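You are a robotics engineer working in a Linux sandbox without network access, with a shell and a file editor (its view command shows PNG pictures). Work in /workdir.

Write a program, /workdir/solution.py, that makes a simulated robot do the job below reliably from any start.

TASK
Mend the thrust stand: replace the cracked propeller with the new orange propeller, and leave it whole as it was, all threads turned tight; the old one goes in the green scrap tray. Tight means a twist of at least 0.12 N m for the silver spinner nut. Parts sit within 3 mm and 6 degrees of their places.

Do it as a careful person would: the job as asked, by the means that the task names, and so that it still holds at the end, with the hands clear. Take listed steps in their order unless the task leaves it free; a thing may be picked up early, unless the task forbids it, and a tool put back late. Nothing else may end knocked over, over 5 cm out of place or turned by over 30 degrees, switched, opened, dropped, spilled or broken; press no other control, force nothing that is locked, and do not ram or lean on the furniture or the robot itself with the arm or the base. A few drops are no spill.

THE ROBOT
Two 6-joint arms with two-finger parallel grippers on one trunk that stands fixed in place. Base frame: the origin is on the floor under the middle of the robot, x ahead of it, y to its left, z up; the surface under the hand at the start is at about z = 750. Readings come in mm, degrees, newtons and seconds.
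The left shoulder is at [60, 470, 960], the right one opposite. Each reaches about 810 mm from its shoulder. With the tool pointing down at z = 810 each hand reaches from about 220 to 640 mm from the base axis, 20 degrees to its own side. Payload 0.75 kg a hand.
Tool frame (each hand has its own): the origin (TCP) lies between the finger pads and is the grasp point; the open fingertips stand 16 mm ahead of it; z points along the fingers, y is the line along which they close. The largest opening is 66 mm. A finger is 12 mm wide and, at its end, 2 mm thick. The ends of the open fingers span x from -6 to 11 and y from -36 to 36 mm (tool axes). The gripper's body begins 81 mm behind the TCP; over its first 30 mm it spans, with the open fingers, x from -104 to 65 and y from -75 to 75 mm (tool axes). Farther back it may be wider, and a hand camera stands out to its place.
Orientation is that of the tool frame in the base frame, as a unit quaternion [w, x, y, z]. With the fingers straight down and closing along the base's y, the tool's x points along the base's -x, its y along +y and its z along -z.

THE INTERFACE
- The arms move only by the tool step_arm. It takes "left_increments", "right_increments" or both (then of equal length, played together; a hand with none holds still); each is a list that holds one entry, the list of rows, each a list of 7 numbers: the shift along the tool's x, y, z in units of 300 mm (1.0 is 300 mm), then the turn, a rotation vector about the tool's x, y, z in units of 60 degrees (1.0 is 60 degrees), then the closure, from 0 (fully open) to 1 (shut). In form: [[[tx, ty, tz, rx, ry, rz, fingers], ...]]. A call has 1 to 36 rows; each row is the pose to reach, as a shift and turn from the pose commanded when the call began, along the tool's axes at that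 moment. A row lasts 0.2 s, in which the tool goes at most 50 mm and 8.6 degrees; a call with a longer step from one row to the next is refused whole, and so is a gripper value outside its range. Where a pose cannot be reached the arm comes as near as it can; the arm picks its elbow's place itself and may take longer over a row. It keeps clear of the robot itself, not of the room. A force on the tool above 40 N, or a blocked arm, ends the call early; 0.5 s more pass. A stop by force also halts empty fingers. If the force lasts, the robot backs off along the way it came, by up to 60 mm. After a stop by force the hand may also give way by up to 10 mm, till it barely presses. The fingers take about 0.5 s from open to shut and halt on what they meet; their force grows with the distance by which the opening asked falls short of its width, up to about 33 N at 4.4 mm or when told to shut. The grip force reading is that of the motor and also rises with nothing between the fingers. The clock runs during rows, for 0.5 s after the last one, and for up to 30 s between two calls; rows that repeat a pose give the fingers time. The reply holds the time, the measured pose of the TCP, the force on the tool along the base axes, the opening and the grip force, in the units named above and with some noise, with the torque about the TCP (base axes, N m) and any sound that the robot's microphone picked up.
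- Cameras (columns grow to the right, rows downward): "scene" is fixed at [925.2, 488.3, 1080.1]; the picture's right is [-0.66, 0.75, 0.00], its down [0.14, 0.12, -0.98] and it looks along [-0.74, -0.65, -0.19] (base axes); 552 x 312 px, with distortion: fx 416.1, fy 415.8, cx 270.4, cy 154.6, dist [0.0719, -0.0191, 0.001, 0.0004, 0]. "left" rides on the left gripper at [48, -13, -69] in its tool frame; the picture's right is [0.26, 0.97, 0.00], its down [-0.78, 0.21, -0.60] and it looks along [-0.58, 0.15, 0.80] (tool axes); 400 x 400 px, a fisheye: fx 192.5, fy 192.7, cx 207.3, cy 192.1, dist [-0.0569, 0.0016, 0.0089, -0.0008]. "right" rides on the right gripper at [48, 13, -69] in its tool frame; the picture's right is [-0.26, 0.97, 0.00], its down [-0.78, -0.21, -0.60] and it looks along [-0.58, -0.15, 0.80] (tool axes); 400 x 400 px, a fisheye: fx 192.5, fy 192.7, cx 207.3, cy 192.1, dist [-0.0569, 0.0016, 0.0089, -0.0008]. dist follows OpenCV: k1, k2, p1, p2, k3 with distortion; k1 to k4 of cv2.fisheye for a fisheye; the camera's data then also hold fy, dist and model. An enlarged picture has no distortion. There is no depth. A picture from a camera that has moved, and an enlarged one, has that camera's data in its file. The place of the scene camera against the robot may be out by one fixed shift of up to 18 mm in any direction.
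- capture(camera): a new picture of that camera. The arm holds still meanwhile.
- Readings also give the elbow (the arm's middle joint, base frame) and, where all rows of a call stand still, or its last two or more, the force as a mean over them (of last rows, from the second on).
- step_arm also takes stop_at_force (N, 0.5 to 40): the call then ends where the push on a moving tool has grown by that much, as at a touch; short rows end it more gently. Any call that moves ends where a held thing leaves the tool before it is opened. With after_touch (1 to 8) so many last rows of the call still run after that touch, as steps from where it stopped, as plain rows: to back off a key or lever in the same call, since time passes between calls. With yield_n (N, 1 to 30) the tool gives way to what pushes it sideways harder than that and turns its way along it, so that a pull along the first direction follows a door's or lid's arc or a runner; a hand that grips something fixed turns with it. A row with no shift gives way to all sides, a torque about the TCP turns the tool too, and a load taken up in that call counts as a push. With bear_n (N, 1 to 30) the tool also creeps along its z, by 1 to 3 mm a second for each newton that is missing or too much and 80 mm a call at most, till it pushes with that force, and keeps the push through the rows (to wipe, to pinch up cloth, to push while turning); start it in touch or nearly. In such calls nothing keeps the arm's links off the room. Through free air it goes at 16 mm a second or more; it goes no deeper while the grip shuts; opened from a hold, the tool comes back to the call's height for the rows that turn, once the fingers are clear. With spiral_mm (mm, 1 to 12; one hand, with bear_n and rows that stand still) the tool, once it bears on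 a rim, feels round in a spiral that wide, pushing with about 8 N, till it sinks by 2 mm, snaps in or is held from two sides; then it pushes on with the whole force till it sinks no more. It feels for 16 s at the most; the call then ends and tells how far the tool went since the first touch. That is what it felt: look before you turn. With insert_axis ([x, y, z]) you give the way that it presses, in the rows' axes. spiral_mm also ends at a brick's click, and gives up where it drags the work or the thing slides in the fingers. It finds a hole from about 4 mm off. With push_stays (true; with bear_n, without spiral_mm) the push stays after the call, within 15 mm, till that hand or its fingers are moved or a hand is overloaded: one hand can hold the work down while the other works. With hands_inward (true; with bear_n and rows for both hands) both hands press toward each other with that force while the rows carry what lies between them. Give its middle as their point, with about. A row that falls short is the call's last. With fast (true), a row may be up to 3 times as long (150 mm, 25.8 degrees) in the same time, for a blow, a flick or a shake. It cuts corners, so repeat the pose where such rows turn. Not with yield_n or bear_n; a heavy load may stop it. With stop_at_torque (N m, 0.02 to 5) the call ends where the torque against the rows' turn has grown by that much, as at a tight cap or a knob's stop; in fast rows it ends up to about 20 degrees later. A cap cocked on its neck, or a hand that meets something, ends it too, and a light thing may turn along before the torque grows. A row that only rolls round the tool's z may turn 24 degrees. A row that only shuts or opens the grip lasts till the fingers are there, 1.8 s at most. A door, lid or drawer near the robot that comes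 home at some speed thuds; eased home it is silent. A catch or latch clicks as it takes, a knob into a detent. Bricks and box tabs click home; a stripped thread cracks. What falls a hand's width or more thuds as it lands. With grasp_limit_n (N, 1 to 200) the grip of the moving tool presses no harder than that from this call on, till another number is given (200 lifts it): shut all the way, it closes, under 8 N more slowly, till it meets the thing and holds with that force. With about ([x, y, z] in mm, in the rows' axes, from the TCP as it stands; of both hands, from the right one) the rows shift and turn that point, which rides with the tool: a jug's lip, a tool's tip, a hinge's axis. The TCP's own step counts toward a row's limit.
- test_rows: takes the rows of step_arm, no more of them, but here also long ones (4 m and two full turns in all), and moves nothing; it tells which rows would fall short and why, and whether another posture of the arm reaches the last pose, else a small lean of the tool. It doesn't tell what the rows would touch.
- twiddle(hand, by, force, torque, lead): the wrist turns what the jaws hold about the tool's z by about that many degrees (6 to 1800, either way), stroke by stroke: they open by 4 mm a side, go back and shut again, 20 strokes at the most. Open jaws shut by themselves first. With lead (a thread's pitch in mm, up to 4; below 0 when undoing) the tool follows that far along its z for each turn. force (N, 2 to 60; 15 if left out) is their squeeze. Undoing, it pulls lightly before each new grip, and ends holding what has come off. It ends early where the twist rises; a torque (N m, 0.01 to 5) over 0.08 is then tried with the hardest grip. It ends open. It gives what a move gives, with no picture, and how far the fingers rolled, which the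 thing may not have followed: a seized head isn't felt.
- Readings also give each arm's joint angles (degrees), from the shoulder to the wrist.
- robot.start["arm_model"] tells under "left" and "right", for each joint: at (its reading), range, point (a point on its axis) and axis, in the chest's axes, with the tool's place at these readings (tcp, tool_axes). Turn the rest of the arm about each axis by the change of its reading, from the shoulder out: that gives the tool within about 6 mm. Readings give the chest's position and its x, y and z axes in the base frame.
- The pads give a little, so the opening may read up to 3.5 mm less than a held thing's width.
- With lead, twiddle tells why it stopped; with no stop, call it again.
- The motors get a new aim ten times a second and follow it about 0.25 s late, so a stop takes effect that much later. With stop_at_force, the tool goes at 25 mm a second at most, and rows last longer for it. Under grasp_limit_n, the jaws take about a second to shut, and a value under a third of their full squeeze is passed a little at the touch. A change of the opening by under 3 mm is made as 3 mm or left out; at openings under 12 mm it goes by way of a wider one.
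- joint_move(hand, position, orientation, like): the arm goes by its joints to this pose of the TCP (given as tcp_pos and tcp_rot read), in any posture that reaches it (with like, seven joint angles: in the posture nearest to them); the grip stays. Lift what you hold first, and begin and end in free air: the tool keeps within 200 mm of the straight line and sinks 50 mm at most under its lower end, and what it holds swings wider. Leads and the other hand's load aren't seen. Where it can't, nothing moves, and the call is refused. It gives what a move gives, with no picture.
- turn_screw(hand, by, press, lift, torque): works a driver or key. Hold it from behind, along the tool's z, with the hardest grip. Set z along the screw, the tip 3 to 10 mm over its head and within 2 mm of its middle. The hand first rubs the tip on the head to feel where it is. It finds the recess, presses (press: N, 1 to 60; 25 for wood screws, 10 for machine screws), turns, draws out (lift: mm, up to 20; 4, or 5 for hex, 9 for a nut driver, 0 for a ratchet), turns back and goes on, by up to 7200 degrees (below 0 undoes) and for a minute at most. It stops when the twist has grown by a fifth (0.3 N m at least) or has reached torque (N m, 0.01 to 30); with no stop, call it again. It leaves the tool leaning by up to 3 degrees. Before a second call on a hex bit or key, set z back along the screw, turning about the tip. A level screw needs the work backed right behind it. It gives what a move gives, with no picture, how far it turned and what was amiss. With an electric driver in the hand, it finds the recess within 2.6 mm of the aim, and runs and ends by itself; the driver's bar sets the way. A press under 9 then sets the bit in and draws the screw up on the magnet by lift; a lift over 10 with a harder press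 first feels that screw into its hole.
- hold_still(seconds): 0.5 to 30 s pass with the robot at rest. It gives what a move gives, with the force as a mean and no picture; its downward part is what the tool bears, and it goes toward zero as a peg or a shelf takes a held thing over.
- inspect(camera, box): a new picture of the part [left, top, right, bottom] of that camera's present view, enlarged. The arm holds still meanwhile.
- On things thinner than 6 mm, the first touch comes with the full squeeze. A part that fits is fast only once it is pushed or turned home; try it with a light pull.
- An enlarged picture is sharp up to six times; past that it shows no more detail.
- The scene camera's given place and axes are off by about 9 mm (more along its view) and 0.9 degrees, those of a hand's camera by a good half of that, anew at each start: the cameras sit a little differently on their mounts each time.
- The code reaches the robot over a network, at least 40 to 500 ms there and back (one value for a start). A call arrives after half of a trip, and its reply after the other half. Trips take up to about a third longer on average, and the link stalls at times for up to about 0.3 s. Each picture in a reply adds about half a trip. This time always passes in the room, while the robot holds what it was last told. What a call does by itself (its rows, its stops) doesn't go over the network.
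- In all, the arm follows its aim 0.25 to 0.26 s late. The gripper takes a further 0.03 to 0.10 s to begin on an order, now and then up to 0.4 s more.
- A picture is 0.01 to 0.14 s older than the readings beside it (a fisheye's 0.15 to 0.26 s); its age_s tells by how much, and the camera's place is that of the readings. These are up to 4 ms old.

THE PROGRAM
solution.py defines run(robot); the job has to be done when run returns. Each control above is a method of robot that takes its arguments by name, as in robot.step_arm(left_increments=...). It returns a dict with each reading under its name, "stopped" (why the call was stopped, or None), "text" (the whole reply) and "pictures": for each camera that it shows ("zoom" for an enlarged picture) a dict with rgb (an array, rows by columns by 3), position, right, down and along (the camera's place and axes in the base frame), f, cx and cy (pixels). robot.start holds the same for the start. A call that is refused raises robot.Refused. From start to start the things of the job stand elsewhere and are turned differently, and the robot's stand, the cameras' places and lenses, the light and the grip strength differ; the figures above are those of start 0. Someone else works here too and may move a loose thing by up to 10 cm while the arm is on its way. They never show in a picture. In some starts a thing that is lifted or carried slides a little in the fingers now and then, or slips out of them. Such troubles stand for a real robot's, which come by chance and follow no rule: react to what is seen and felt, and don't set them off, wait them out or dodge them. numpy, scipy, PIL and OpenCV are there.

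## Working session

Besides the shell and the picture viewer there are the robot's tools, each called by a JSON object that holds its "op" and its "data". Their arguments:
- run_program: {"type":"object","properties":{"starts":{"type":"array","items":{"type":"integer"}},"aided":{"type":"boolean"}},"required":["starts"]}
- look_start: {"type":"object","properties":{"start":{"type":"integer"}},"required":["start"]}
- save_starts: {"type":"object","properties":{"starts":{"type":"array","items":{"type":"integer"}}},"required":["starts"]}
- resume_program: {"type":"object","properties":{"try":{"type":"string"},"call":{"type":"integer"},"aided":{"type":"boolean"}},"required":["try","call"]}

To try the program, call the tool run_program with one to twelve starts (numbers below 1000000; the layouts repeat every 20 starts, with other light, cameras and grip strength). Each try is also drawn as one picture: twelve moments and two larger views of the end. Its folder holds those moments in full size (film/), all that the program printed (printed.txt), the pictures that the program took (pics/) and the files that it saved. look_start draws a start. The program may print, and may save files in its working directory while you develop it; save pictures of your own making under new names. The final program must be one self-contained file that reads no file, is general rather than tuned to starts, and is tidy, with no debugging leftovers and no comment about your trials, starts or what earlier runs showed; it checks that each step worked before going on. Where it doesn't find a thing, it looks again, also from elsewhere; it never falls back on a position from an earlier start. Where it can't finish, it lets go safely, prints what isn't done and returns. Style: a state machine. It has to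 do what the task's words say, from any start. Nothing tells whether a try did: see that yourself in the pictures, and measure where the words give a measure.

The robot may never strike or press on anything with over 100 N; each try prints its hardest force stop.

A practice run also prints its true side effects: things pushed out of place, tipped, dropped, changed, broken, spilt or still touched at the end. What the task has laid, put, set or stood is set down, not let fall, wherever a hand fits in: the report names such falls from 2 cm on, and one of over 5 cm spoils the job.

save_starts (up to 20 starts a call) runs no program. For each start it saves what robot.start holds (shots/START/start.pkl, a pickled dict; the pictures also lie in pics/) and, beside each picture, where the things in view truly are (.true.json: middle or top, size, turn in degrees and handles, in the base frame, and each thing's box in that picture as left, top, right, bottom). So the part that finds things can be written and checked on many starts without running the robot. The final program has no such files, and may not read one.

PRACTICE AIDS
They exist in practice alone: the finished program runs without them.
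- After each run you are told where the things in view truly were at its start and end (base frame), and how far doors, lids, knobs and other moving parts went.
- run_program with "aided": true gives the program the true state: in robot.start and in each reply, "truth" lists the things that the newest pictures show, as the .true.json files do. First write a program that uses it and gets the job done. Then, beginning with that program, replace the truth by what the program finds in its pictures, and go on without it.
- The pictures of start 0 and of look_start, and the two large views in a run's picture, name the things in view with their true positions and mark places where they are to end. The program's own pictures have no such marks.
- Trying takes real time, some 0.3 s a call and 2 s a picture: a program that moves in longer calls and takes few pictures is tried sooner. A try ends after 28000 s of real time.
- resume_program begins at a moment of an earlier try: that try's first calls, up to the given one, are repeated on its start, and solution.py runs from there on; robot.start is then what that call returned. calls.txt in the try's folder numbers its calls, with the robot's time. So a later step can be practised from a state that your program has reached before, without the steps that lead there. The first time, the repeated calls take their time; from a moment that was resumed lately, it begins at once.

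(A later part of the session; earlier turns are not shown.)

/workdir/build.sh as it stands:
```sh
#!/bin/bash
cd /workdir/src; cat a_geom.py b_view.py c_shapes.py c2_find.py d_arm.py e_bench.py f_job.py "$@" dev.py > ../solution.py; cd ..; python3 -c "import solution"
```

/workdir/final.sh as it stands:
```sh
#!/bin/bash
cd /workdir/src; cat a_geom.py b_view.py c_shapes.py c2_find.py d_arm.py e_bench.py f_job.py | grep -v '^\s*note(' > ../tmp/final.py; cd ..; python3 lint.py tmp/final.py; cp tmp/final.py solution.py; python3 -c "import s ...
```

View /workdir/runs/042_start239/film.png

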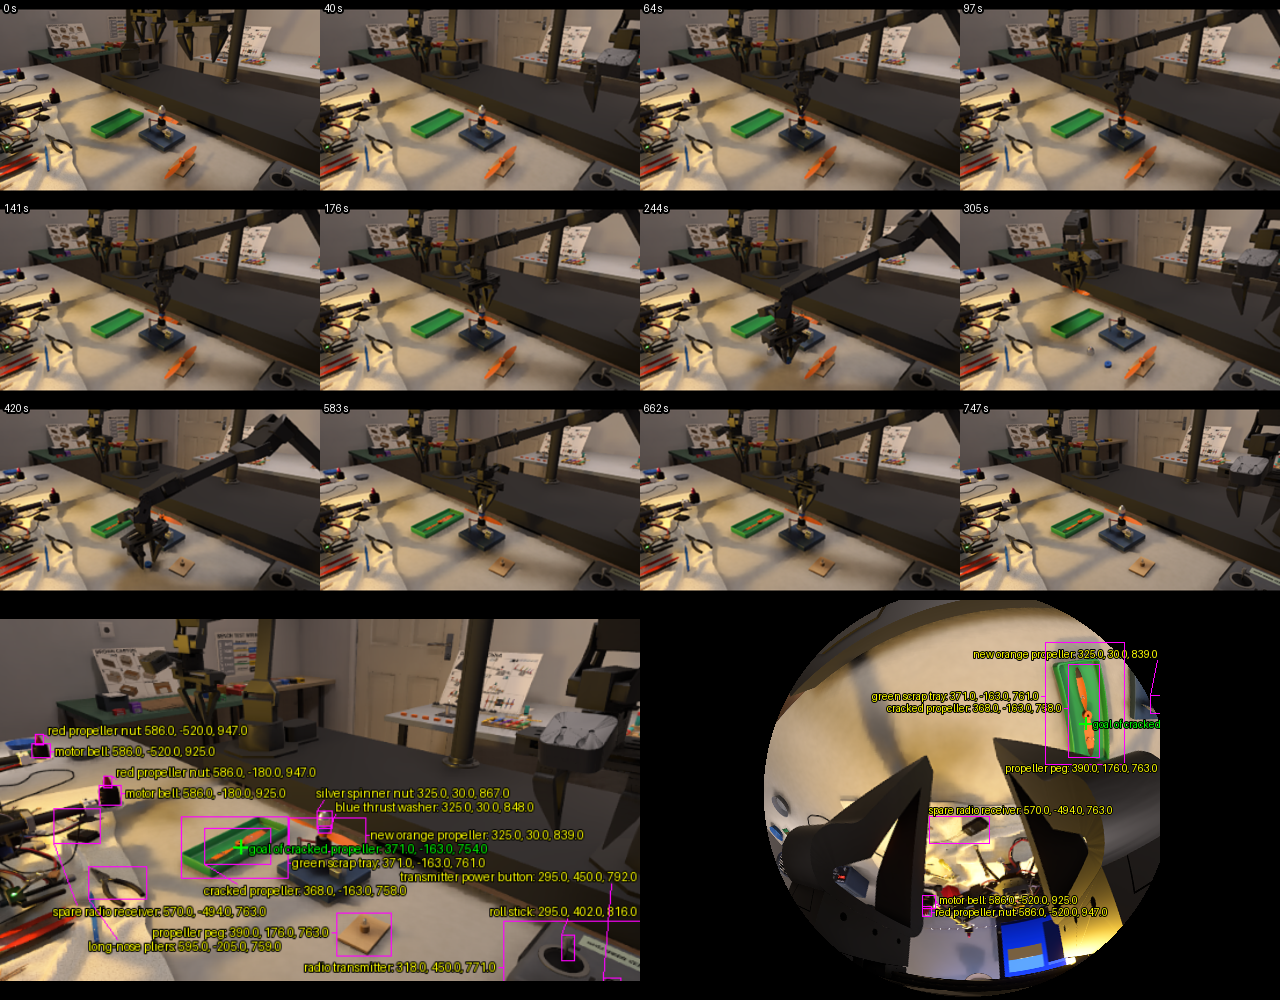

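{"op": "run_program", "data": {"starts": [220,221,222,223,224,225,226,227,228,229]}}

```text
start 220: the program ran to its end; ended at 722 s after 531 calls; force stops 0; side effects: none; picture: runs/043_start220/film.png
truly, at the start (base frame, mm): new orange propeller middle [374.0, 177.0, 772.0], turned -27.0 degrees; blue thrust washer middle [425.0, 30.0, 848.0], turned -90.0 degrees; silver spinner nut middle [425.0, 30.0, 867.0], turned -90.0 degrees; cracked propeller middle [425.0, 30.0, 839.0], turned -90.0 degrees; green scrap tray top [427.0, -176.0, 754.0], turned -104.0 degrees; propeller peg middle [374.0, 177.0, 763.0], turned -117.0 degrees; thrust stand middle [425.0, 30.0, 806.0], turned -90.0 degrees; green scrap tray middle [427.0, -176.0, 761.0], turned -104.0 degrees; roll stick middle [395.0, 402.0, 816.0], turned to -0.0 degrees (shut -25.0, open 25.0); red propeller nut middle [686.0, -180.0, 947.0], turned -90.0 degrees; motor bell middle [686.0, -180.0, 925.0], turned to 0.0 degrees (shut 0.0, open 360.0); transmitter power button middle [395.0, 450.0, 792.0], slid to -0.0 (shut 0.0, open 2.0); radio transmitter middle [418.0, 450.0, 771.0], turned -90.0 degrees; throttle stick middle [383.0, 498.0, 813.0], turned to -25.0 degrees (shut -25.0, open 25.0)
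truly, at the end (base frame, mm): new orange propeller middle [425.0, 30.0, 839.0], turned -91.0 degrees; blue thrust washer middle [425.0, 30.0, 848.0], turned -84.0 degrees; silver spinner nut middle [425.0, 30.0, 867.0], turned 143.0 degrees; cracked propeller middle [429.0, -172.0, 758.0], turned 167.0 degrees; green scrap tray top [427.0, -176.0, 754.0], turned -104.0 degrees; roll stick middle [395.0, 402.0, 816.0], turned to -0.0 degrees (shut -25.0, open 25.0); throttle stick middle [383.0, 498.0, 813.0], turned to -25.0 degrees (shut -25.0, open 25.0); radio transmitter middle [418.0, 450.0, 771.0], turned -90.0 degrees; arming switch middle [450.0, 518.0, 806.0], turned to -25.0 degrees (shut -25.0, open 25.0); propeller peg middle [374.0, 178.0, 763.0], turned -117.0 degrees; green scrap tray middle [427.0, -176.0, 761.0], turned -104.0 degrees; red propeller nut middle [686.0, -520.0, 947.0], turned -90.0 degrees; motor bell middle [686.0, -520.0, 925.0], turned to 0.0 degrees (shut 0.0, open 360.0); thrust stand middle [425.0, 30.0, 806.0], turned -90.0 degrees; bench scale middle [650.0, 520.0, 761.0], turned -90.0 degrees; spare radio receiver middle [670.0, -494.0, 763.0], turned -63.0 degrees
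truly, parts that move: roll stick turns from -25 (shut) to 25 (open) degrees: -0 at the start, -0 to -0 on the way, -0 at the end; motor bell turns from 0 (shut) to 360 (open) degrees: 0 at the start, 0 to 0 on the way, 0 at the end; transmitter power button slides from 0 (shut) to 2 (open) mm: -0 at the start, -0 to -0 on the way, -0 at the end; throttle stick turns from -25 (shut) to 25 (open) degrees: -25 at the start, -25 to -25 on the way, -25 at the end; motor bell turns from 0 (shut) to 360 (open) degrees: 0 at the start, 0 to 0 on the way, 0 at the end; motor bell turns from 0 (shut) to 360 (open) degrees: 0 at the start, 0 to 0 on the way, 0 at the end; pliers handle turns from 0 (shut) to 35 (open) degrees: -0 at the start, -0 to -0 on the way, -0 at the end; arming switch turns from -25 (shut) to 25 (open) degrees: -25 at the start, -25 to -25 on the way, -25 at the end

start 221: the program ran to its end; ended at 787 s after 539 calls; force stops 0; side effects: none; picture: runs/043_start221/film.png
truly, at the start (base frame, mm): new orange propeller middle [290.0, 220.0, 772.0], turned -30.0 degrees; blue thrust washer middle [325.0, 30.0, 848.0], turned -90.0 degrees; silver spinner nut middle [325.0, 30.0, 867.0], turned -90.0 degrees; cracked propeller middle [325.0, 30.0, 839.0], turned -90.0 degrees; green scrap tray top [402.0, -195.0, 754.0], turned -103.0 degrees; red propeller nut middle [586.0, -180.0, 947.0], turned -90.0 degrees; motor bell middle [586.0, -180.0, 925.0], turned to 0.0 degrees (shut 0.0, open 360.0); green scrap tray middle [402.0, -195.0, 761.0], turned -103.0 degrees; propeller peg middle [290.0, 220.0, 763.0], turned -120.0 degrees; thrust stand middle [325.0, 30.0, 806.0], turned -90.0 degrees; roll stick middle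 [295.0, 402.0, 816.0], turned to -0.0 degrees (shut -25.0, open 25.0); long-nose pliers middle [595.0, -205.0, 759.0], turned -85.0 degrees; pliers handle middle [612.0, -189.0, 759.0], turned to -0.0 degrees (shut 0.0, open 35.0); transmitter power button middle [295.0, 450.0, 792.0], slid to -0.0 (shut 0.0, open 2.0); radio transmitter middle [318.0, 450.0, 771.0], turned -90.0 degrees; throttle stick middle [283.0, 498.0, 813.0], turned to -25.0 degrees (shut -25.0, open 25.0)
truly, at the end (base frame, mm): new orange propeller middle [325.0, 30.0, 839.0], turned -89.0 degrees; blue thrust washer middle [325.0, 30.0, 848.0], turned -89.0 degrees; silver spinner nut middle [325.0, 30.0, 867.0], turned 158.0 degrees; cracked propeller middle [403.0, -197.0, 758.0], turned 168.0 degrees; green scrap tray top [402.0, -195.0, 754.0], turned -103.0 degrees; roll stick middle [295.0, 402.0, 816.0], turned to -0.0 degrees (shut -25.0, open 25.0); radio transmitter middle [318.0, 450.0, 771.0], turned -90.0 degrees; propeller peg middle [292.0, 218.0, 763.0], turned -120.0 degrees; green scrap tray middle [402.0, -195.0, 761.0], turned -103.0 degrees; red propeller nut middle [586.0, -520.0, 947.0], turned -90.0 degrees; motor bell middle [586.0, -520.0, 925.0], turned to 0.0 degrees (shut 0.0, open 360.0); red propeller nut middle [586.0, -180.0, 947.0], turned -90.0 degrees; motor bell middle [586.0, -180.0, 925.0], turned to 0.0 degrees (shut 0.0, open 360.0); spare radio receiver middle [570.0, -494.0, 763.0], turned -63.0 degrees; five-wire signal lead middle [557.0, -556.0, 757.0], turned -90.0 degrees; thrust stand middle [325.0, 30.0, 806.0], turned -90.0 degrees
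truly, parts that move: motor bell turns from 0 (shut) to 360 (open) degrees: 0 at the start, 0 to 0 on the way, 0 at the end; roll stick turns from -25 (shut) to 25 (open) degrees: -0 at the start, -0 to -0 on the way, -0 at the end; pliers handle turns from 0 (shut) to 35 (open) degrees: -0 at the start, -0 to -0 on the way, -0 at the end; transmitter power button slides from 0 (shut) to 2 (open) mm: -0 at the start, -0 to -0 on the way, -0 at the end; throttle stick turns from -25 (shut) to 25 (open) degrees: -25 at the start, -25 to -25 on the way, -25 at the end; arming switch turns from -25 (shut) to 25 (open) degrees: -25 at the start, -25 to -25 on the way, -25 at the end; motor bell turns from 0 (shut) to 360 (open) degrees: 0 at the start, 0 to 0 on the way, 0 at the end; motor bell turns from 0 (shut) to 360 (open) degrees: 0 at the start, 0 to 0 on the way, 0 at the end

start 222: the program ran to its end; ended at 826 s after 509 calls; force stops 0; side effects: none; picture: runs/043_start222/film.png
truly, at the start (base frame, mm): new orange propeller middle [357.0, 156.0, 772.0], turned 25.0 degrees; blue thrust washer middle [325.0, -20.0, 848.0], turned -90.0 degrees; silver spinner nut middle [325.0, -20.0, 867.0], turned -90.0 degrees; cracked propeller middle [325.0, -20.0, 839.0], turned -90.0 degrees; green scrap tray top [363.0, -198.0, 754.0], turned -117.0 degrees; red propeller nut middle [586.0, -230.0, 947.0], turned -90.0 degrees; motor bell middle [586.0, -230.0, 925.0], turned to 0.0 degrees (shut 0.0, open 360.0); propeller peg middle [357.0, 156.0, 763.0], turned -65.0 degrees; green scrap tray middle [363.0, -198.0, 761.0], turned -117.0 degrees; thrust stand middle [325.0, -20.0, 806.0], turned -90.0 degrees; roll stick middle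 [295.0, 352.0, 816.0], turned to -0.0 degrees (shut -25.0, open 25.0); transmitter power button middle [295.0, 400.0, 792.0], slid to -0.0 (shut 0.0, open 2.0); long-nose pliers middle [595.0, -255.0, 759.0], turned -85.0 degrees; radio transmitter middle [318.0, 400.0, 771.0], turned -90.0 degrees; pliers handle middle [612.0, -239.0, 759.0], turned to -0.0 degrees (shut 0.0, open 35.0); throttle stick middle [283.0, 448.0, 813.0], turned to -25.0 degrees (shut -25.0, open 25.0)
truly, at the end (base frame, mm): new orange propeller middle [325.0, -20.0, 839.0], turned -91.0 degrees; blue thrust washer middle [325.0, -20.0, 848.0], turned -113.0 degrees; silver spinner nut middle [325.0, -20.0, 867.0], turned 171.0 degrees; cracked propeller middle [364.0, -198.0, 758.0], turned 152.0 degrees; green scrap tray top [363.0, -197.0, 754.0], turned -117.0 degrees; roll stick middle [295.0, 352.0, 816.0], turned to -0.0 degrees (shut -25.0, open 25.0); radio transmitter middle [318.0, 400.0, 771.0], turned -90.0 degrees; green scrap tray middle [363.0, -197.0, 761.0], turned -117.0 degrees; red propeller nut middle [586.0, -230.0, 947.0], turned -90.0 degrees; propeller peg middle [357.0, 156.0, 763.0], turned -65.0 degrees; motor bell middle [586.0, -230.0, 925.0], turned to 0.0 degrees (shut 0.0, open 360.0); red propeller nut middle [586.0, -570.0, 947.0], turned -90.0 degrees; motor bell middle [586.0, -570.0, 925.0], turned to 0.0 degrees (shut 0.0, open 360.0); spare radio receiver middle [570.0, -544.0, 763.0], turned -63.0 degrees; long-nose pliers middle [595.0, -255.0, 759.0], turned -85.0 degrees; pliers handle middle [612.0, -239.0, 759.0], turned to -0.0 degrees (shut 0.0, open 35.0)
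truly, parts that move: motor bell turns from 0 (shut) to 360 (open) degrees: 0 at the start, 0 to 0 on the way, 0 at the end; roll stick turns from -25 (shut) to 25 (open) degrees: -0 at the start, -0 to -0 on the way, -0 at the end; transmitter power button slides from 0 (shut) to 2 (open) mm: -0 at the start, -0 to -0 on the way, -0 at the end; pliers handle turns from 0 (shut) to 35 (open) degrees: -0 at the start, -0 to -0 on the way, -0 at the end; throttle stick turns from -25 (shut) to 25 (open) degrees: -25 at the start, -25 to -25 on the way, -25 at the end; arming switch turns from -25 (shut) to 25 (open) degrees: -25 at the start, -25 to -25 on the way, -25 at the end; tare button slides from 0 (shut) to 2 (open) mm: -0 at the start, -0 to -0 on the way, -0 at the end; scale pan slides from -1 (shut) to 4 (open) mm: 0.1 at the start, 0.1 to 0.1 on the way, 0.1 at the end

start 223: the program ran to its end; ended at 872 s after 570 calls; force stops 0; side effects: none; picture: runs/043_start223/film.png
truly, at the start (base frame, mm): new orange propeller middle [422.0, 169.0, 772.0], turned 10.0 degrees; blue thrust washer middle [325.0, 30.0, 848.0], turned -90.0 degrees; silver spinner nut middle [325.0, 30.0, 867.0], turned -90.0 degrees; cracked propeller middle [325.0, 30.0, 839.0], turned -90.0 degrees; green scrap tray top [368.0, -148.0, 754.0], turned -88.0 degrees; roll stick middle [295.0, 402.0, 816.0], turned to -0.0 degrees (shut -25.0, open 25.0); propeller peg middle [422.0, 169.0, 763.0], turned -80.0 degrees; green scrap tray middle [368.0, -148.0, 761.0], turned -88.0 degrees; thrust stand middle [325.0, 30.0, 806.0], turned -90.0 degrees; red propeller nut middle [586.0, -180.0, 947.0], turned -90.0 degrees; motor bell middle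 [586.0, -180.0, 925.0], turned to 0.0 degrees (shut 0.0, open 360.0); transmitter power button middle [295.0, 450.0, 792.0], slid to -0.0 (shut 0.0, open 2.0); radio transmitter middle [318.0, 450.0, 771.0], turned -90.0 degrees; throttle stick middle [283.0, 498.0, 813.0], turned to -25.0 degrees (shut -25.0, open 25.0); arming switch middle [350.0, 518.0, 806.0], turned to -25.0 degrees (shut -25.0, open 25.0); tare button middle [482.0, 475.0, 772.0], slid to -0.0 (shut 0.0, open 2.0)
truly, at the end (base frame, mm): new orange propeller middle [326.0, 30.0, 839.0], turned -90.0 degrees; blue thrust washer middle [325.0, 30.0, 848.0], turned -90.0 degrees; silver spinner nut middle [325.0, 30.0, 867.0], turned 144.0 degrees; cracked propeller middle [366.0, -146.0, 758.0], turned -179.0 degrees; green scrap tray top [368.0, -148.0, 754.0], turned -88.0 degrees; roll stick middle [295.0, 402.0, 816.0], turned to -0.0 degrees (shut -25.0, open 25.0); transmitter power button middle [295.0, 450.0, 792.0], slid to -0.0 (shut 0.0, open 2.0); radio transmitter middle [318.0, 450.0, 771.0], turned -90.0 degrees; propeller peg middle [419.0, 172.0, 763.0], turned -80.0 degrees; red propeller nut middle [586.0, -520.0, 947.0], turned -90.0 degrees; motor bell middle [586.0, -520.0, 925.0], turned to 0.0 degrees (shut 0.0, open 360.0); green scrap tray middle [368.0, -148.0, 761.0], turned -88.0 degrees; red propeller nut middle [586.0, -180.0, 947.0], turned -90.0 degrees; spare radio receiver middle [570.0, -494.0, 763.0], turned -63.0 degrees; motor bell middle [586.0, -180.0, 925.0], turned to 0.0 degrees (shut 0.0, open 360.0); thrust stand middle [325.0, 30.0, 806.0], turned -90.0 degrees
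truly, parts that move: roll stick turns from -25 (shut) to 25 (open) degrees: -0 at the start, -0 to -0 on the way, -0 at the end; motor bell turns from 0 (shut) to 360 (open) degrees: 0 at the start, 0 to 0 on the way, 0 at the end; transmitter power button slides from 0 (shut) to 2 (open) mm: -0 at the start, -0 to -0 on the way, -0 at the end; throttle stick turns from -25 (shut) to 25 (open) degrees: -25 at the start, -25 to -25 on the way, -25 at the end; arming switch turns from -25 (shut) to 25 (open) degrees: -25 at the start, -25 to -25 on the way, -25 at the end; tare button slides from 0 (shut) to 2 (open) mm: -0 at the start, -0 to -0 on the way, -0 at the end; scale power button slides from 0 (shut) to 2 (open) mm: -0 at the start, -0 to -0 on the way, -0 at the end; motor bell turns from 0 (shut) to 360 (open) degrees: 0 at the start, 0 to 0 on the way, 0 at the end

start 224: the program ran to its end; ended at 894 s after 581 calls; force stops 0; side effects: none; picture: runs/043_start224/film.png
truly, at the start (base frame, mm): new orange propeller middle [322.0, 193.0, 772.0], turned 8.0 degrees; blue thrust washer middle [425.0, 30.0, 848.0], turned -90.0 degrees; silver spinner nut middle [425.0, 30.0, 867.0], turned -90.0 degrees; cracked propeller middle [425.0, 30.0, 839.0], turned -90.0 degrees; green scrap tray top [509.0, -139.0, 754.0], turned -90.0 degrees; propeller peg middle [322.0, 193.0, 763.0], turned -82.0 degrees; green scrap tray middle [509.0, -139.0, 761.0], turned -90.0 degrees; thrust stand middle [425.0, 30.0, 806.0], turned -90.0 degrees; red propeller nut middle [686.0, -179.0, 947.0], turned -90.0 degrees; motor bell middle [686.0, -179.0, 925.0], turned to 0.0 degrees (shut 0.0, open 360.0); roll stick middle [395.0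, 402.0, 816.0], turned to -0.0 degrees (shut -25.0, open 25.0)
truly, at the end (base frame, mm): new orange propeller middle [425.0, 30.0, 839.0], turned -90.0 degrees; blue thrust washer middle [424.0, 30.0, 848.0], turned -45.0 degrees; silver spinner nut middle [425.0, 30.0, 867.0], turned 140.0 degrees; cracked propeller middle [512.0, -132.0, 758.0], turned 179.0 degrees; green scrap tray top [509.0, -139.0, 754.0], turned -90.0 degrees; roll stick middle [395.0, 402.0, 816.0], turned to -0.0 degrees (shut -25.0, open 25.0); transmitter power button middle [395.0, 450.0, 792.0], slid to -0.0 (shut 0.0, open 2.0); radio transmitter middle [417.0, 450.0, 771.0], turned -90.0 degrees; propeller peg middle [322.0, 194.0, 763.0], turned -82.0 degrees; green scrap tray middle [509.0, -139.0, 761.0], turned -90.0 degrees; red propeller nut middle [686.0, -520.0, 947.0], turned -90.0 degrees; motor bell middle [686.0, -520.0, 925.0], turned to 0.0 degrees (shut 0.0, open 360.0); thrust stand middle [425.0, 30.0, 806.0], turned -90.0 degrees; spare radio receiver middle [670.0, -494.0, 763.0], turned -63.0 degrees; red propeller nut middle [686.0, -179.0, 947.0], turned -90.0 degrees; motor bell middle [686.0, -179.0, 925.0], turned to 0.0 degrees (shut 0.0, open 360.0)
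truly, parts that move: motor bell turns from 0 (shut) to 360 (open) degrees: 0 at the start, 0 to 0 on the way, 0 at the end; roll stick turns from -25 (shut) to 25 (open) degrees: -0 at the start, -0 to -0 on the way, -0 at the end; transmitter power button slides from 0 (shut) to 2 (open) mm: -0 at the start, -0 to -0 on the way, -0 at the end; tare button slides from 0 (shut) to 2 (open) mm: -0 at the start, -0 to -0 on the way, -0 at the end; scale pan slides from -1 (shut) to 4 (open) mm: 0.1 at the start, 0.1 to 0.1 on the way, 0.1 at the end; pliers handle turns from 0 (shut) to 35 (open) degrees: -0 at the start, -0 to -0 on the way, -0 at the end; motor bell turns from 0 (shut) to 360 (open) degrees: 0 at the start, 0 to 0 on the way, 0 at the end; motor bell turns from 0 (shut) to 360 (open) degrees: 0 at the start, 0 to 0 on the way, 0 at the end

start 225: the program ran to its end; ended at 772 s after 501 calls; force stops 0; side effects: none; picture: runs/043_start225/film.png
truly, at the start (base frame, mm): new orange propeller middle [421.0, 149.0, 772.0], turned -7.0 degrees; blue thrust washer middle [375.0, -20.0, 848.0], turned -90.0 degrees; silver spinner nut middle [375.0, -20.0, 867.0], turned -90.0 degrees; cracked propeller middle [375.0, -20.0, 839.0], turned -90.0 degrees; green scrap tray top [373.0, -212.0, 754.0], turned -93.0 degrees; propeller peg middle [421.0, 149.0, 763.0], turned -97.0 degrees; roll stick middle [345.0, 352.0, 816.0], turned to -0.0 degrees (shut -25.0, open 25.0); thrust stand middle [375.0, -20.0, 806.0], turned -90.0 degrees; transmitter power button middle [345.0, 400.0, 792.0], slid to -0.0 (shut 0.0, open 2.0); radio transmitter middle [368.0, 400.0, 771.0], turned -90.0 degrees; throttle stick middle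 [333.0, 448.0, 813.0], turned to -25.0 degrees (shut -25.0, open 25.0); green scrap tray middle [373.0, -212.0, 761.0], turned -93.0 degrees; red propeller nut middle [636.0, -230.0, 947.0], turned -90.0 degrees; motor bell middle [636.0, -230.0, 925.0], turned to 0.0 degrees (shut 0.0, open 360.0); arming switch middle [400.0, 468.0, 806.0], turned to -25.0 degrees (shut -25.0, open 25.0); tare button middle [532.0, 425.0, 772.0], slid to -0.0 (shut 0.0, open 2.0)
truly, at the end (base frame, mm): new orange propeller middle [375.0, -21.0, 839.0], turned -89.0 degrees; blue thrust washer middle [375.0, -21.0, 848.0], turned -89.0 degrees; silver spinner nut middle [375.0, -20.0, 867.0], turned 154.0 degrees; cracked propeller middle [374.0, -211.0, 758.0], turned 178.0 degrees; green scrap tray top [373.0, -212.0, 754.0], turned -93.0 degrees; roll stick middle [345.0, 352.0, 816.0], turned to -0.0 degrees (shut -25.0, open 25.0); throttle stick middle [333.0, 448.0, 813.0], turned to -25.0 degrees (shut -25.0, open 25.0); radio transmitter middle [368.0, 400.0, 771.0], turned -90.0 degrees; arming switch middle [400.0, 468.0, 806.0], turned to -25.0 degrees (shut -25.0, open 25.0); green scrap tray middle [373.0, -212.0, 761.0], turned -93.0 degrees; tare button middle [532.0, 425.0, 772.0], slid to -0.0 (shut 0.0, open 2.0); propeller peg middle [420.0, 151.0, 763.0], turned -97.0 degrees; red propeller nut middle [636.0, -230.0, 947.0], turned -90.0 degrees; motor bell middle [636.0, -230.0, 925.0], turned to 0.0 degrees (shut 0.0, open 360.0); bench scale middle [600.0, 470.0, 761.0], turned -90.0 degrees; red propeller nut middle [636.0, -570.0, 947.0], turned -90.0 degrees
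truly, parts that move: roll stick turns from -25 (shut) to 25 (open) degrees: -0 at the start, -0 to -0 on the way, -0 at the end; transmitter power button slides from 0 (shut) to 2 (open) mm: -0 at the start, -0 to -0 on the way, -0 at the end; throttle stick turns from -25 (shut) to 25 (open) degrees: -25 at the start, -25 to -25 on the way, -25 at the end; motor bell turns from 0 (shut) to 360 (open) degrees: 0 at the start, 0 to 0 on the way, 0 at the end; arming switch turns from -25 (shut) to 25 (open) degrees: -25 at the start, -25 to -25 on the way, -25 at the end; tare button slides from 0 (shut) to 2 (open) mm: -0 at the start, -0 to -0 on the way, -0 at the end; pliers handle turns from 0 (shut) to 35 (open) degrees: -0 at the start, -0 to -0 on the way, -0 at the end; motor bell turns from 0 (shut) to 360 (open) degrees: 0 at the start, 0 to 0 on the way, 0 at the end

start 226: the program ran to its end; ended at 850 s after 515 calls; force stops 0; side effects: none; picture: runs/043_start226/film.png
truly, at the start (base frame, mm): new orange propeller middle [380.0, 261.0, 772.0], turned -14.0 degrees; blue thrust washer middle [325.0, 80.0, 848.0], turned -90.0 degrees; silver spinner nut middle [325.0, 80.0, 867.0], turned -90.0 degrees; cracked propeller middle [325.0, 80.0, 839.0], turned -90.0 degrees; green scrap tray top [341.0, -158.0, 754.0], turned -66.0 degrees; propeller peg middle [380.0, 261.0, 763.0], turned -104.0 degrees; thrust stand middle [325.0, 80.0, 806.0], turned -90.0 degrees; roll stick middle [295.0, 452.0, 816.0], turned to -0.0 degrees (shut -25.0, open 25.0); red propeller nut middle [586.0, -130.0, 947.0], turned -90.0 degrees; green scrap tray middle [341.0, -158.0, 761.0], turned -66.0 degrees; motor bell middle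 [586.0, -130.0, 925.0], turned to 0.0 degrees (shut 0.0, open 360.0); transmitter power button middle [295.0, 500.0, 792.0], slid to -0.0 (shut 0.0, open 2.0); radio transmitter middle [318.0, 500.0, 771.0], turned -90.0 degrees; throttle stick middle [283.0, 548.0, 813.0], turned to -25.0 degrees (shut -25.0, open 25.0); arming switch middle [350.0, 568.0, 806.0], turned to -25.0 degrees (shut -25.0, open 25.0); tare button middle [482.0, 525.0, 772.0], slid to -0.0 (shut 0.0, open 2.0)
truly, at the end (base frame, mm): new orange propeller middle [325.0, 80.0, 839.0], turned -90.0 degrees; blue thrust washer middle [325.0, 80.0, 848.0], turned -50.0 degrees; silver spinner nut middle [325.0, 80.0, 867.0], turned 141.0 degrees; cracked propeller middle [340.0, -155.0, 758.0], turned -156.0 degrees; green scrap tray top [341.0, -158.0, 754.0], turned -65.0 degrees; radio transmitter middle [318.0, 500.0, 771.0], turned -90.0 degrees; propeller peg middle [381.0, 261.0, 763.0], turned -104.0 degrees; red propeller nut middle [586.0, -470.0, 947.0], turned -90.0 degrees; motor bell middle [586.0, -470.0, 925.0], turned to 0.0 degrees (shut 0.0, open 360.0); green scrap tray middle [341.0, -158.0, 761.0], turned -65.0 degrees; spare radio receiver middle [570.0, -444.0, 763.0], turned -63.0 degrees; thrust stand middle [325.0, 80.0, 806.0], turned -90.0 degrees; five-wire signal lead middle [557.0, -506.0, 757.0], turned -90.0 degrees; bench scale middle [550.0, 570.0, 761.0], turned -90.0 degrees; red propeller nut middle [586.0, -130.0, 947.0], turned -90.0 degrees; motor bell middle [586.0, -130.0, 925.0], turned to 0.0 degrees (shut 0.0, open 360.0)
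truly, parts that move: roll stick turns from -25 (shut) to 25 (open) degrees: -0 at the start, -0 to -0 on the way, -0 at the end; motor bell turns from 0 (shut) to 360 (open) degrees: 0 at the start, 0 to 0 on the way, 0 at the end; transmitter power button slides from 0 (shut) to 2 (open) mm: -0 at the start, -0 to -0 on the way, -0 at the end; throttle stick turns from -25 (shut) to 25 (open) degrees: -25 at the start, -25 to -25 on the way, -25 at the end; arming switch turns from -25 (shut) to 25 (open) degrees: -25 at the start, -25 to -25 on the way, -25 at the end; tare button slides from 0 (shut) to 2 (open) mm: -0 at the start, -0 to -0 on the way, -0 at the end; motor bell turns from 0 (shut) to 360 (open) degrees: 0 at the start, 0 to 0 on the way, 0 at the end; motor bell turns from 0 (shut) to 360 (open) degrees: 0 at the start, 0 to 0 on the way, 0 at the end
fit_nut: the spinner nut is not where it was

start 227: the program ran to its end; ended at 840 s after 508 calls; force stops 0; side effects: none; picture: runs/043_start227/film.png
truly, at the start (base frame, mm): new orange propeller middle [327.0, 176.0, 772.0], turned 24.0 degrees; blue thrust washer middle [325.0, 30.0, 848.0], turned -90.0 degrees; silver spinner nut middle [325.0, 30.0, 867.0], turned -90.0 degrees; cracked propeller middle [325.0, 30.0, 839.0], turned -90.0 degrees; green scrap tray top [346.0, -190.0, 754.0], turned -89.0 degrees; propeller peg middle [327.0, 176.0, 763.0], turned -66.0 degrees; thrust stand middle [325.0, 30.0, 806.0], turned -90.0 degrees; green scrap tray middle [346.0, -190.0, 761.0], turned -89.0 degrees; red propeller nut middle [586.0, -179.0, 947.0], turned -90.0 degrees; roll stick middle [295.0, 402.0, 816.0], turned to -0.0 degrees (shut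 -25.0, open 25.0); motor bell middle [586.0, -179.0, 925.0], turned to 0.0 degrees (shut 0.0, open 360.0); transmitter power button middle [295.0, 450.0, 792.0], slid to -0.0 (shut 0.0, open 2.0); radio transmitter middle [317.0, 450.0, 771.0], turned -90.0 degrees; throttle stick middle [283.0, 498.0, 813.0], turned to -25.0 degrees (shut -25.0, open 25.0)
truly, at the end (base frame, mm): new orange propeller middle [326.0, 30.0, 839.0], turned -89.0 degrees; blue thrust washer middle [326.0, 31.0, 848.0], turned -89.0 degrees; silver spinner nut middle [325.0, 31.0, 867.0], turned 143.0 degrees; cracked propeller middle [342.0, -189.0, 758.0], turned -178.0 degrees; green scrap tray top [346.0, -190.0, 754.0], turned -89.0 degrees; roll stick middle [295.0, 402.0, 816.0], turned to -0.0 degrees (shut -25.0, open 25.0); radio transmitter middle [317.0, 450.0, 771.0], turned -90.0 degrees; green scrap tray middle [346.0, -190.0, 761.0], turned -89.0 degrees; propeller peg middle [328.0, 175.0, 763.0], turned -66.0 degrees; red propeller nut middle [586.0, -520.0, 947.0], turned -90.0 degrees; motor bell middle [586.0, -520.0, 925.0], turned to 0.0 degrees (shut 0.0, open 360.0); red propeller nut middle [586.0, -179.0, 947.0], turned -90.0 degrees; motor bell middle [586.0, -179.0, 925.0], turned to 0.0 degrees (shut 0.0, open 360.0); spare radio receiver middle [570.0, -494.0, 763.0], turned -63.0 degrees; five-wire signal lead middle [557.0, -556.0, 757.0], turned -90.0 degrees; thrust stand middle [325.0, 31.0, 806.0], turned -90.0 degrees
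truly, parts that move: roll stick turns from -25 (shut) to 25 (open) degrees: -0 at the start, -0 to -0 on the way, -0 at the end; motor bell turns from 0 (shut) to 360 (open) degrees: 0 at the start, 0 to 0 on the way, 0 at the end; transmitter power button slides from 0 (shut) to 2 (open) mm: -0 at the start, -0 to -0 on the way, -0 at the end; throttle stick turns from -25 (shut) to 25 (open) degrees: -25 at the start, -25 to -25 on the way, -25 at the end; arming switch turns from -25 (shut) to 25 (open) degrees: -25 at the start, -25 to -25 on the way, -25 at the end; scale power button slides from 0 (shut) to 2 (open) mm: -0 at the start, -0 to -0 on the way, -0 at the end; motor bell turns from 0 (shut) to 360 (open) degrees: 0 at the start, 0 to 0 on the way, 0 at the end; motor bell turns from 0 (shut) to 360 (open) degrees: 0 at the start, 0 to 0 on the way, 0 at the end

start 228: the program ran to its end; ended at 771 s after 526 calls; force stops 0; side effects: none; picture: runs/043_start228/film.png
truly, at the start (base frame, mm): new orange propeller middle [414.0, 138.0, 772.0], turned -10.0 degrees; blue thrust washer middle [325.0, -20.0, 848.0], turned -90.0 degrees; silver spinner nut middle [325.0, -20.0, 867.0], turned -90.0 degrees; cracked propeller middle [325.0, -20.0, 839.0], turned -90.0 degrees; green scrap tray top [384.0, -242.0, 754.0], turned -106.0 degrees; thrust stand middle [325.0, -20.0, 806.0], turned -90.0 degrees; propeller peg middle [414.0, 138.0, 763.0], turned -100.0 degrees; red propeller nut middle [586.0, -230.0, 947.0], turned -90.0 degrees; motor bell middle [586.0, -230.0, 925.0], turned to 0.0 degrees (shut 0.0, open 360.0); roll stick middle [295.0, 352.0, 816.0], turned to -0.0 degrees (shut -25.0, open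 25.0); green scrap tray middle [384.0, -242.0, 761.0], turned -106.0 degrees; transmitter power button middle [295.0, 400.0, 792.0], slid to -0.0 (shut 0.0, open 2.0); radio transmitter middle [318.0, 400.0, 771.0], turned -90.0 degrees; voltage checker middle [660.0, 101.0, 756.0], turned -10.0 degrees; throttle stick middle [283.0, 448.0, 813.0], turned to -25.0 degrees (shut -25.0, open 25.0)
truly, at the end (base frame, mm): new orange propeller middle [325.0, -20.0, 839.0], turned -90.0 degrees; blue thrust washer middle [325.0, -20.0, 848.0], turned -90.0 degrees; silver spinner nut middle [325.0, -20.0, 867.0], turned 143.0 degrees; cracked propeller middle [386.0, -239.0, 758.0], turned 165.0 degrees; green scrap tray top [384.0, -242.0, 754.0], turned -106.0 degrees; roll stick middle [295.0, 352.0, 816.0], turned to -0.0 degrees (shut -25.0, open 25.0); radio transmitter middle [318.0, 400.0, 771.0], turned -90.0 degrees; green scrap tray middle [384.0, -242.0, 761.0], turned -106.0 degrees; red propeller nut middle [586.0, -230.0, 947.0], turned -90.0 degrees; motor bell middle [586.0, -230.0, 925.0], turned to 0.0 degrees (shut 0.0, open 360.0); bench scale middle [550.0, 470.0, 761.0], turned -90.0 degrees; propeller peg middle [414.0, 137.0, 763.0], turned -100.0 degrees; scale pan middle [574.0, 470.0, 778.0], slid to 0.1 (shut -1.0, open 4.0); red propeller nut middle [586.0, -570.0, 947.0], turned -90.0 degrees; motor bell middle [586.0, -570.0, 925.0], turned to 0.0 degrees (shut 0.0, open 360.0); spare radio receiver middle [570.0, -544.0, 763.0], turned -63.0 degrees
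truly, parts that move: motor bell turns from 0 (shut) to 360 (open) degrees: 0 at the start, 0 to 0 on the way, 0 at the end; roll stick turns from -25 (shut) to 25 (open) degrees: -0 at the start, -0 to -0 on the way, -0 at the end; transmitter power button slides from 0 (shut) to 2 (open) mm: -0 at the start, -0 to -0 on the way, -0 at the end; throttle stick turns from -25 (shut) to 25 (open) degrees: -25 at the start, -25 to -25 on the way, -25 at the end; motor bell turns from 0 (shut) to 360 (open) degrees: 0 at the start, 0 to 0 on the way, 0 at the end; motor bell turns from 0 (shut) to 360 (open) degrees: 0 at the start, 0 to 0 on the way, 0 at the end; pliers handle turns from 0 (shut) to 35 (open) degrees: -0 at the start, -0 to -0 on the way, -0 at the end; scale power button slides from 0 (shut) to 2 (open) mm: -0 at the start, -0 to -0 on the way, -0 at the end

start 229: the program ran to its end; ended at 862 s after 516 calls; force stops 0; side effects: none; picture: runs/043_start229/film.png
truly, at the start (base frame, mm): new orange propeller middle [389.0, 109.0, 772.0], turned 17.0 degrees; blue thrust washer middle [375.0, -20.0, 848.0], turned -90.0 degrees; silver spinner nut middle [375.0, -20.0, 867.0], turned -90.0 degrees; cracked propeller middle [375.0, -20.0, 839.0], turned -90.0 degrees; green scrap tray top [454.0, -200.0, 754.0], turned -114.0 degrees; green scrap tray middle [454.0, -200.0, 761.0], turned -114.0 degrees; red propeller nut middle [636.0, -230.0, 947.0], turned -90.0 degrees; motor bell middle [636.0, -230.0, 925.0], turned to 0.0 degrees (shut 0.0, open 360.0); thrust stand middle [375.0, -20.0, 806.0], turned -90.0 degrees; propeller peg middle [389.0, 109.0, 763.0], turned -73.0 degrees; long-nose pliers middle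 [645.0, -255.0, 759.0], turned -85.0 degrees; roll stick middle [345.0, 352.0, 816.0], turned to -0.0 degrees (shut -25.0, open 25.0); pliers handle middle [662.0, -239.0, 759.0], turned to -0.0 degrees (shut 0.0, open 35.0); blue spudger middle [702.0, -193.0, 757.0], turned -106.0 degrees; transmitter power button middle [345.0, 400.0, 792.0], slid to -0.0 (shut 0.0, open 2.0); flight battery's amber socket middle [712.0, -340.0, 766.0], turned -28.0 degrees
truly, at the end (base frame, mm): new orange propeller middle [375.0, -21.0, 839.0], turned -91.0 degrees; blue thrust washer middle [375.0, -21.0, 848.0], turned -91.0 degrees; silver spinner nut middle [375.0, -21.0, 867.0], turned 155.0 degrees; cracked propeller middle [454.0, -199.0, 758.0], turned 158.0 degrees; green scrap tray top [454.0, -200.0, 754.0], turned -114.0 degrees; roll stick middle [345.0, 352.0, 816.0], turned to -0.0 degrees (shut -25.0, open 25.0); transmitter power button middle [345.0, 400.0, 792.0], slid to -0.0 (shut 0.0, open 2.0); radio transmitter middle [368.0, 400.0, 771.0], turned -90.0 degrees; green scrap tray middle [454.0, -200.0, 761.0], turned -114.0 degrees; propeller peg middle [388.0, 109.0, 763.0], turned -73.0 degrees; red propeller nut middle [636.0, -230.0, 947.0], turned -90.0 degrees; motor bell middle [636.0, -230.0, 925.0], turned to 0.0 degrees (shut 0.0, open 360.0); red propeller nut middle [636.0, -570.0, 947.0], turned -90.0 degrees; motor bell middle [636.0, -570.0, 925.0], turned to 0.0 degrees (shut 0.0, open 360.0); spare radio receiver middle [620.0, -544.0, 763.0], turned -63.0 degrees; thrust stand middle [375.0, -21.0, 806.0], turned -90.0 degrees
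truly, parts that move: motor bell turns from 0 (shut) to 360 (open) degrees: 0 at the start, 0 to 0 on the way, 0 at the end; roll stick turns from -25 (shut) to 25 (open) degrees: -0 at the start, -0 to -0 on the way, -0 at the end; pliers handle turns from 0 (shut) to 35 (open) degrees: -0 at the start, -0 to -0 on the way, -0 at the end; transmitter power button slides from 0 (shut) to 2 (open) mm: -0 at the start, -0 to -0 on the way, -0 at the end; throttle stick turns from -25 (shut) to 25 (open) degrees: -25 at the start, -25 to -25 on the way, -25 at the end; scale pan slides from -1 (shut) to 4 (open) mm: 0.1 at the start, 0.1 to 0.1 on the way, 0.1 at the end; motor bell turns from 0 (shut) to 360 (open) degrees: 0 at the start, 0 to 0 on the way, 0 at the end; motor bell turns from 0 (shut) to 360 (open) degrees: 0 at the start, 0 to 0 on the way, 0 at the end
```

```bash
cd /workdir && cat probe.sh && cat src/x9.py src/x9b.py && tail -n 1 runs/043_start222/calls.txt && tail -n 1 runs/042_start236/calls.txt && wc -c runs/043_*/printed.txt && ./probe.sh 325 -20
```

```text
#!/bin/bash
cd /workdir; echo "_AT=($1,$2)" > src/x9b.py; ./build.sh x9.py x9b.py


# dev: measure the twist that undoes the finished nut
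def run(robot):
    class R:
        Refused=robot.Refused
        def __getattr__(s,n): return getattr(robot,n)
    rb=R(); st=dict(robot.start); st['pictures']={k:robot.capture(camera=k)['pictures'][k] for k in ('left','right')}
    if 'arm_model' not in st: print('no model',list(st))
    rb.start=st
    w=Job(rb); b=w.bench
    for arm in w.arms:
        arm.set_fingers(FULL_OPENING); print('calibrated',arm.calibrate())
    t={x['name']:x for x in robot.start.get('truth') or [] if 'centre' in x}
    b.stand=shift(*_AT,750); b.far=_AT[0]+200; w.blades_yaw=90; b.old.pose=w.loosely_seated(b.old)
    arm=w.nearest_arm(b.stand[:3,3]); w.orient(arm); arm=w.straddle_nut()
    arm.roll(arm.roll_room(1)); r=[]
    for _ in range(8): arm.roll(-2); r.append(arm.torque)
    fr=np.mean(r[3:]); w.watch_stand(arm); arm.settle(w.nut_hold(heading(arm.pose[:3,0]))); arm.set_fingers(0)
    out=[]; a=0
    for _ in range(22):
        a+=arm.roll(-2); out.append('%.0f:%.2f'%(a,arm.torque-fr))
    print('friction %.2f; undo twist'%fr,*out); arm.set_fingers(44); w.rise(arm)
_AT=(325,30)
509 826.2 s step_arm
505 922.0 s step_arm
 0 runs/043_start220/printed.txt
 0 runs/043_start221/printed.txt
 0 runs/043_start222/printed.txt
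 0 runs/043_start223/printed.txt
 0 runs/043_start224/printed.txt
 0 runs/043_start225/printed.txt
45 runs/043_start226/printed.txt
 0 runs/043_start227/printed.txt
 0 runs/043_start228/printed.txt
 0 runs/043_start229/printed.txt
45 total
```

{"op": "resume_program", "data": {"try": "043_start222", "call": 509}}

```text
start 222: the program ran to its end; ended at 897 s after 58 calls; force stops 0; side effects: none; picture: runs/044_start222/film.png
truly, at the start (base frame, mm): new orange propeller middle [357.0, 156.0, 772.0], turned 25.0 degrees; blue thrust washer middle [325.0, -20.0, 848.0], turned -90.0 degrees; silver spinner nut middle [325.0, -20.0, 867.0], turned -90.0 degrees; cracked propeller middle [325.0, -20.0, 839.0], turned -90.0 degrees; green scrap tray top [363.0, -198.0, 754.0], turned -117.0 degrees; red propeller nut middle [586.0, -230.0, 947.0], turned -90.0 degrees; motor bell middle [586.0, -230.0, 925.0], turned to 0.0 degrees (shut 0.0, open 360.0); propeller peg middle [357.0, 156.0, 763.0], turned -65.0 degrees; green scrap tray middle [363.0, -198.0, 761.0], turned -117.0 degrees; thrust stand middle [325.0, -20.0, 806.0], turned -90.0 degrees; roll stick middle [295.0, 352.0, 816.0], turned to -0.0 degrees (shut -25.0, open 25.0); transmitter power button middle [295.0, 400.0, 792.0], slid to -0.0 (shut 0.0, open 2.0); long-nose pliers middle [595.0, -255.0, 759.0], turned -85.0 degrees; radio transmitter middle [318.0, 400.0, 771.0], turned -90.0 degrees; pliers handle middle [612.0, -239.0, 759.0], turned to -0.0 degrees (shut 0.0, open 35.0); throttle stick middle [283.0, 448.0, 813.0], turned to -25.0 degrees (shut -25.0, open 25.0)
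truly, at the end (base frame, mm): new orange propeller middle [325.0, -20.0, 839.0], turned -91.0 degrees; blue thrust washer middle [325.0, -20.0, 848.0], turned -113.0 degrees; silver spinner nut middle [325.0, -20.0, 867.0], turned -160.0 degrees; cracked propeller middle [364.0, -198.0, 758.0], turned 152.0 degrees; green scrap tray top [363.0, -197.0, 754.0], turned -117.0 degrees; thrust stand middle [325.0, -20.0, 806.0], turned -90.0 degrees; roll stick middle [295.0, 352.0, 816.0], turned to -0.0 degrees (shut -25.0, open 25.0); throttle stick middle [283.0, 448.0, 813.0], turned to -25.0 degrees (shut -25.0, open 25.0); transmitter power button middle [295.0, 400.0, 792.0], slid to -0.0 (shut 0.0, open 2.0); arming switch middle [350.0, 468.0, 806.0], turned to -25.0 degrees (shut -25.0, open 25.0); radio transmitter middle [318.0, 400.0, 771.0], turned -90.0 degrees; propeller peg middle [357.0, 156.0, 763.0], turned -65.0 degrees; green scrap tray middle [363.0, -197.0, 761.0], turned -117.0 degrees; tare button middle [482.0, 425.0, 772.0], slid to -0.0 (shut 0.0, open 2.0); scale power button middle [482.0, 515.0, 772.0], slid to -0.0 (shut 0.0, open 2.0); bench scale middle [550.0, 470.0, 761.0], turned -90.0 degrees
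truly, parts that move: motor bell turns from 0 (shut) to 360 (open) degrees: 0 at the start, 0 to 0 on the way, 0 at the end; roll stick turns from -25 (shut) to 25 (open) degrees: -0 at the start, -0 to -0 on the way, -0 at the end; transmitter power button slides from 0 (shut) to 2 (open) mm: -0 at the start, -0 to -0 on the way, -0 at the end; pliers handle turns from 0 (shut) to 35 (open) degrees: -0 at the start, -0 to -0 on the way, -0 at the end; throttle stick turns from -25 (shut) to 25 (open) degrees: -25 at the start, -25 to -25 on the way, -25 at the end; arming switch turns from -25 (shut) to 25 (open) degrees: -25 at the start, -25 to -25 on the way, -25 at the end; tare button slides from 0 (shut) to 2 (open) mm: -0 at the start, -0 to -0 on the way, -0 at the end; motor bell turns from 0 (shut) to 360 (open) degrees: 0 at the start, 0 to 0 on the way, 0 at the end
calibrated True
calibrated True
friction 0.10; undo twist -2:0.09 -3:0.07 -6:0.02 -8:-0.08 -9:-0.01 -12:0.01 -13:0.11 -15:0.18 -17:0.23 -19:0.18 -21:0.20 -23:0.22 -25:0.21 -27:0.14 -29:0.11 -31:0.13 -33:0.12 -35:0.12 -37:0.06 -40:0.05 -41:0.02 -43:0.06
```

```bash
cd /workdir && ./final.sh && md5sum solution.py tmp/solution_final_042.py runs/043_start229/solution.py runs/042_start230/solution.py && echo "--- leftovers:" ; grep -nE "note\(|truth|pickle|open\(|_tb|debug|TODO|start ?[0-9]|trial|earlier run" solution.py; echo "--- prints:"; grep -n "print(" solution.py; echo "--- imports:"; grep -nE "^(import|from) " solution.py; echo "--- comments:"; grep -nE "^\s*#" solution.py | cut -c1-130; awk 'length>120' solution.py | wc -l
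```

```text
unused local blueness green
unused local roughness blue
unused local roughness red
undefined set()
1985 solution.py
5f59860a7a51263ac5b6c13b9bd6f814  solution.py
5f59860a7a51263ac5b6c13b9bd6f814  tmp/solution_final_042.py
5f59860a7a51263ac5b6c13b9bd6f814  runs/043_start229/solution.py
5f59860a7a51263ac5b6c13b9bd6f814  runs/042_start230/solution.py
--- leftovers:
--- prints:
1815:                print(f"{state}: {trouble}")
1980:        print("Not done:", "; ".join(STEPS[state] for state in states[states.index(self.failed[-1]):-1]))
--- imports:
8:from collections import namedtuple
9:from contextlib import suppress
11:import cv2
12:import numpy as np
13:from scipy.optimize import least_squares
14:from scipy.spatial.transform import Rotation
--- comments:
30:# ---------------------------------------------------------------- geometry
120:# ---------------------------------------------------------------- pictures
188:# ---------------------------------------------------------------- fitting shapes to edges
189:# An outline is an array with a row for each point on a shape's edges: the point,
190:# the edge's direction, the outward direction, and a tint: the mix of red, green
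191:# and blue that rises outward across the edge (all zero if it may go either way).
384:# ---------------------------------------------------------------- the shapes of the things
385:# A part's frame lies in the middle of its underside. The stand's lies on the bench under
386:# the shaft, with the long side of its plate along y. A propeller's blades lie along its x.
544:# ---------------------------------------------------------------- finding things from afar
545:# A picture is laid flat on the level of a thing's top and searched for its plan by colour.
546:# Colours are logarithms, taken against the colour of the bench.
618:# For each kind of thing: its colour, its plan (how far a point lies outside it), its radius,
619:# the height at which that plan lies, and the score from which a match counts.
673:# ---------------------------------------------------------------- an arm
757:    # What the readings mean
801:    # Pictures
840:    # Motion
841:    # A joint only moves once its command leads it by its sag plus half its dead band.
842:    # These two, the joint's slack, are learnt whenever the hand moves freely.
965:# ---------------------------------------------------------------- what is where
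1187:# ---------------------------------------------------------------- how to hold a hand
1188:# A hold is the hand's pose in the frame of a part that the ends of its fingers grip.
1286:# ---------------------------------------------------------------- moving the parts
1327:    # Going about
1363:    # Looking
1479:    # Choosing
1524:    # Handling a part
1696:    # Turning the nut
1754:    # After a mishap
1782:# ---------------------------------------------------------------- the job
0
```

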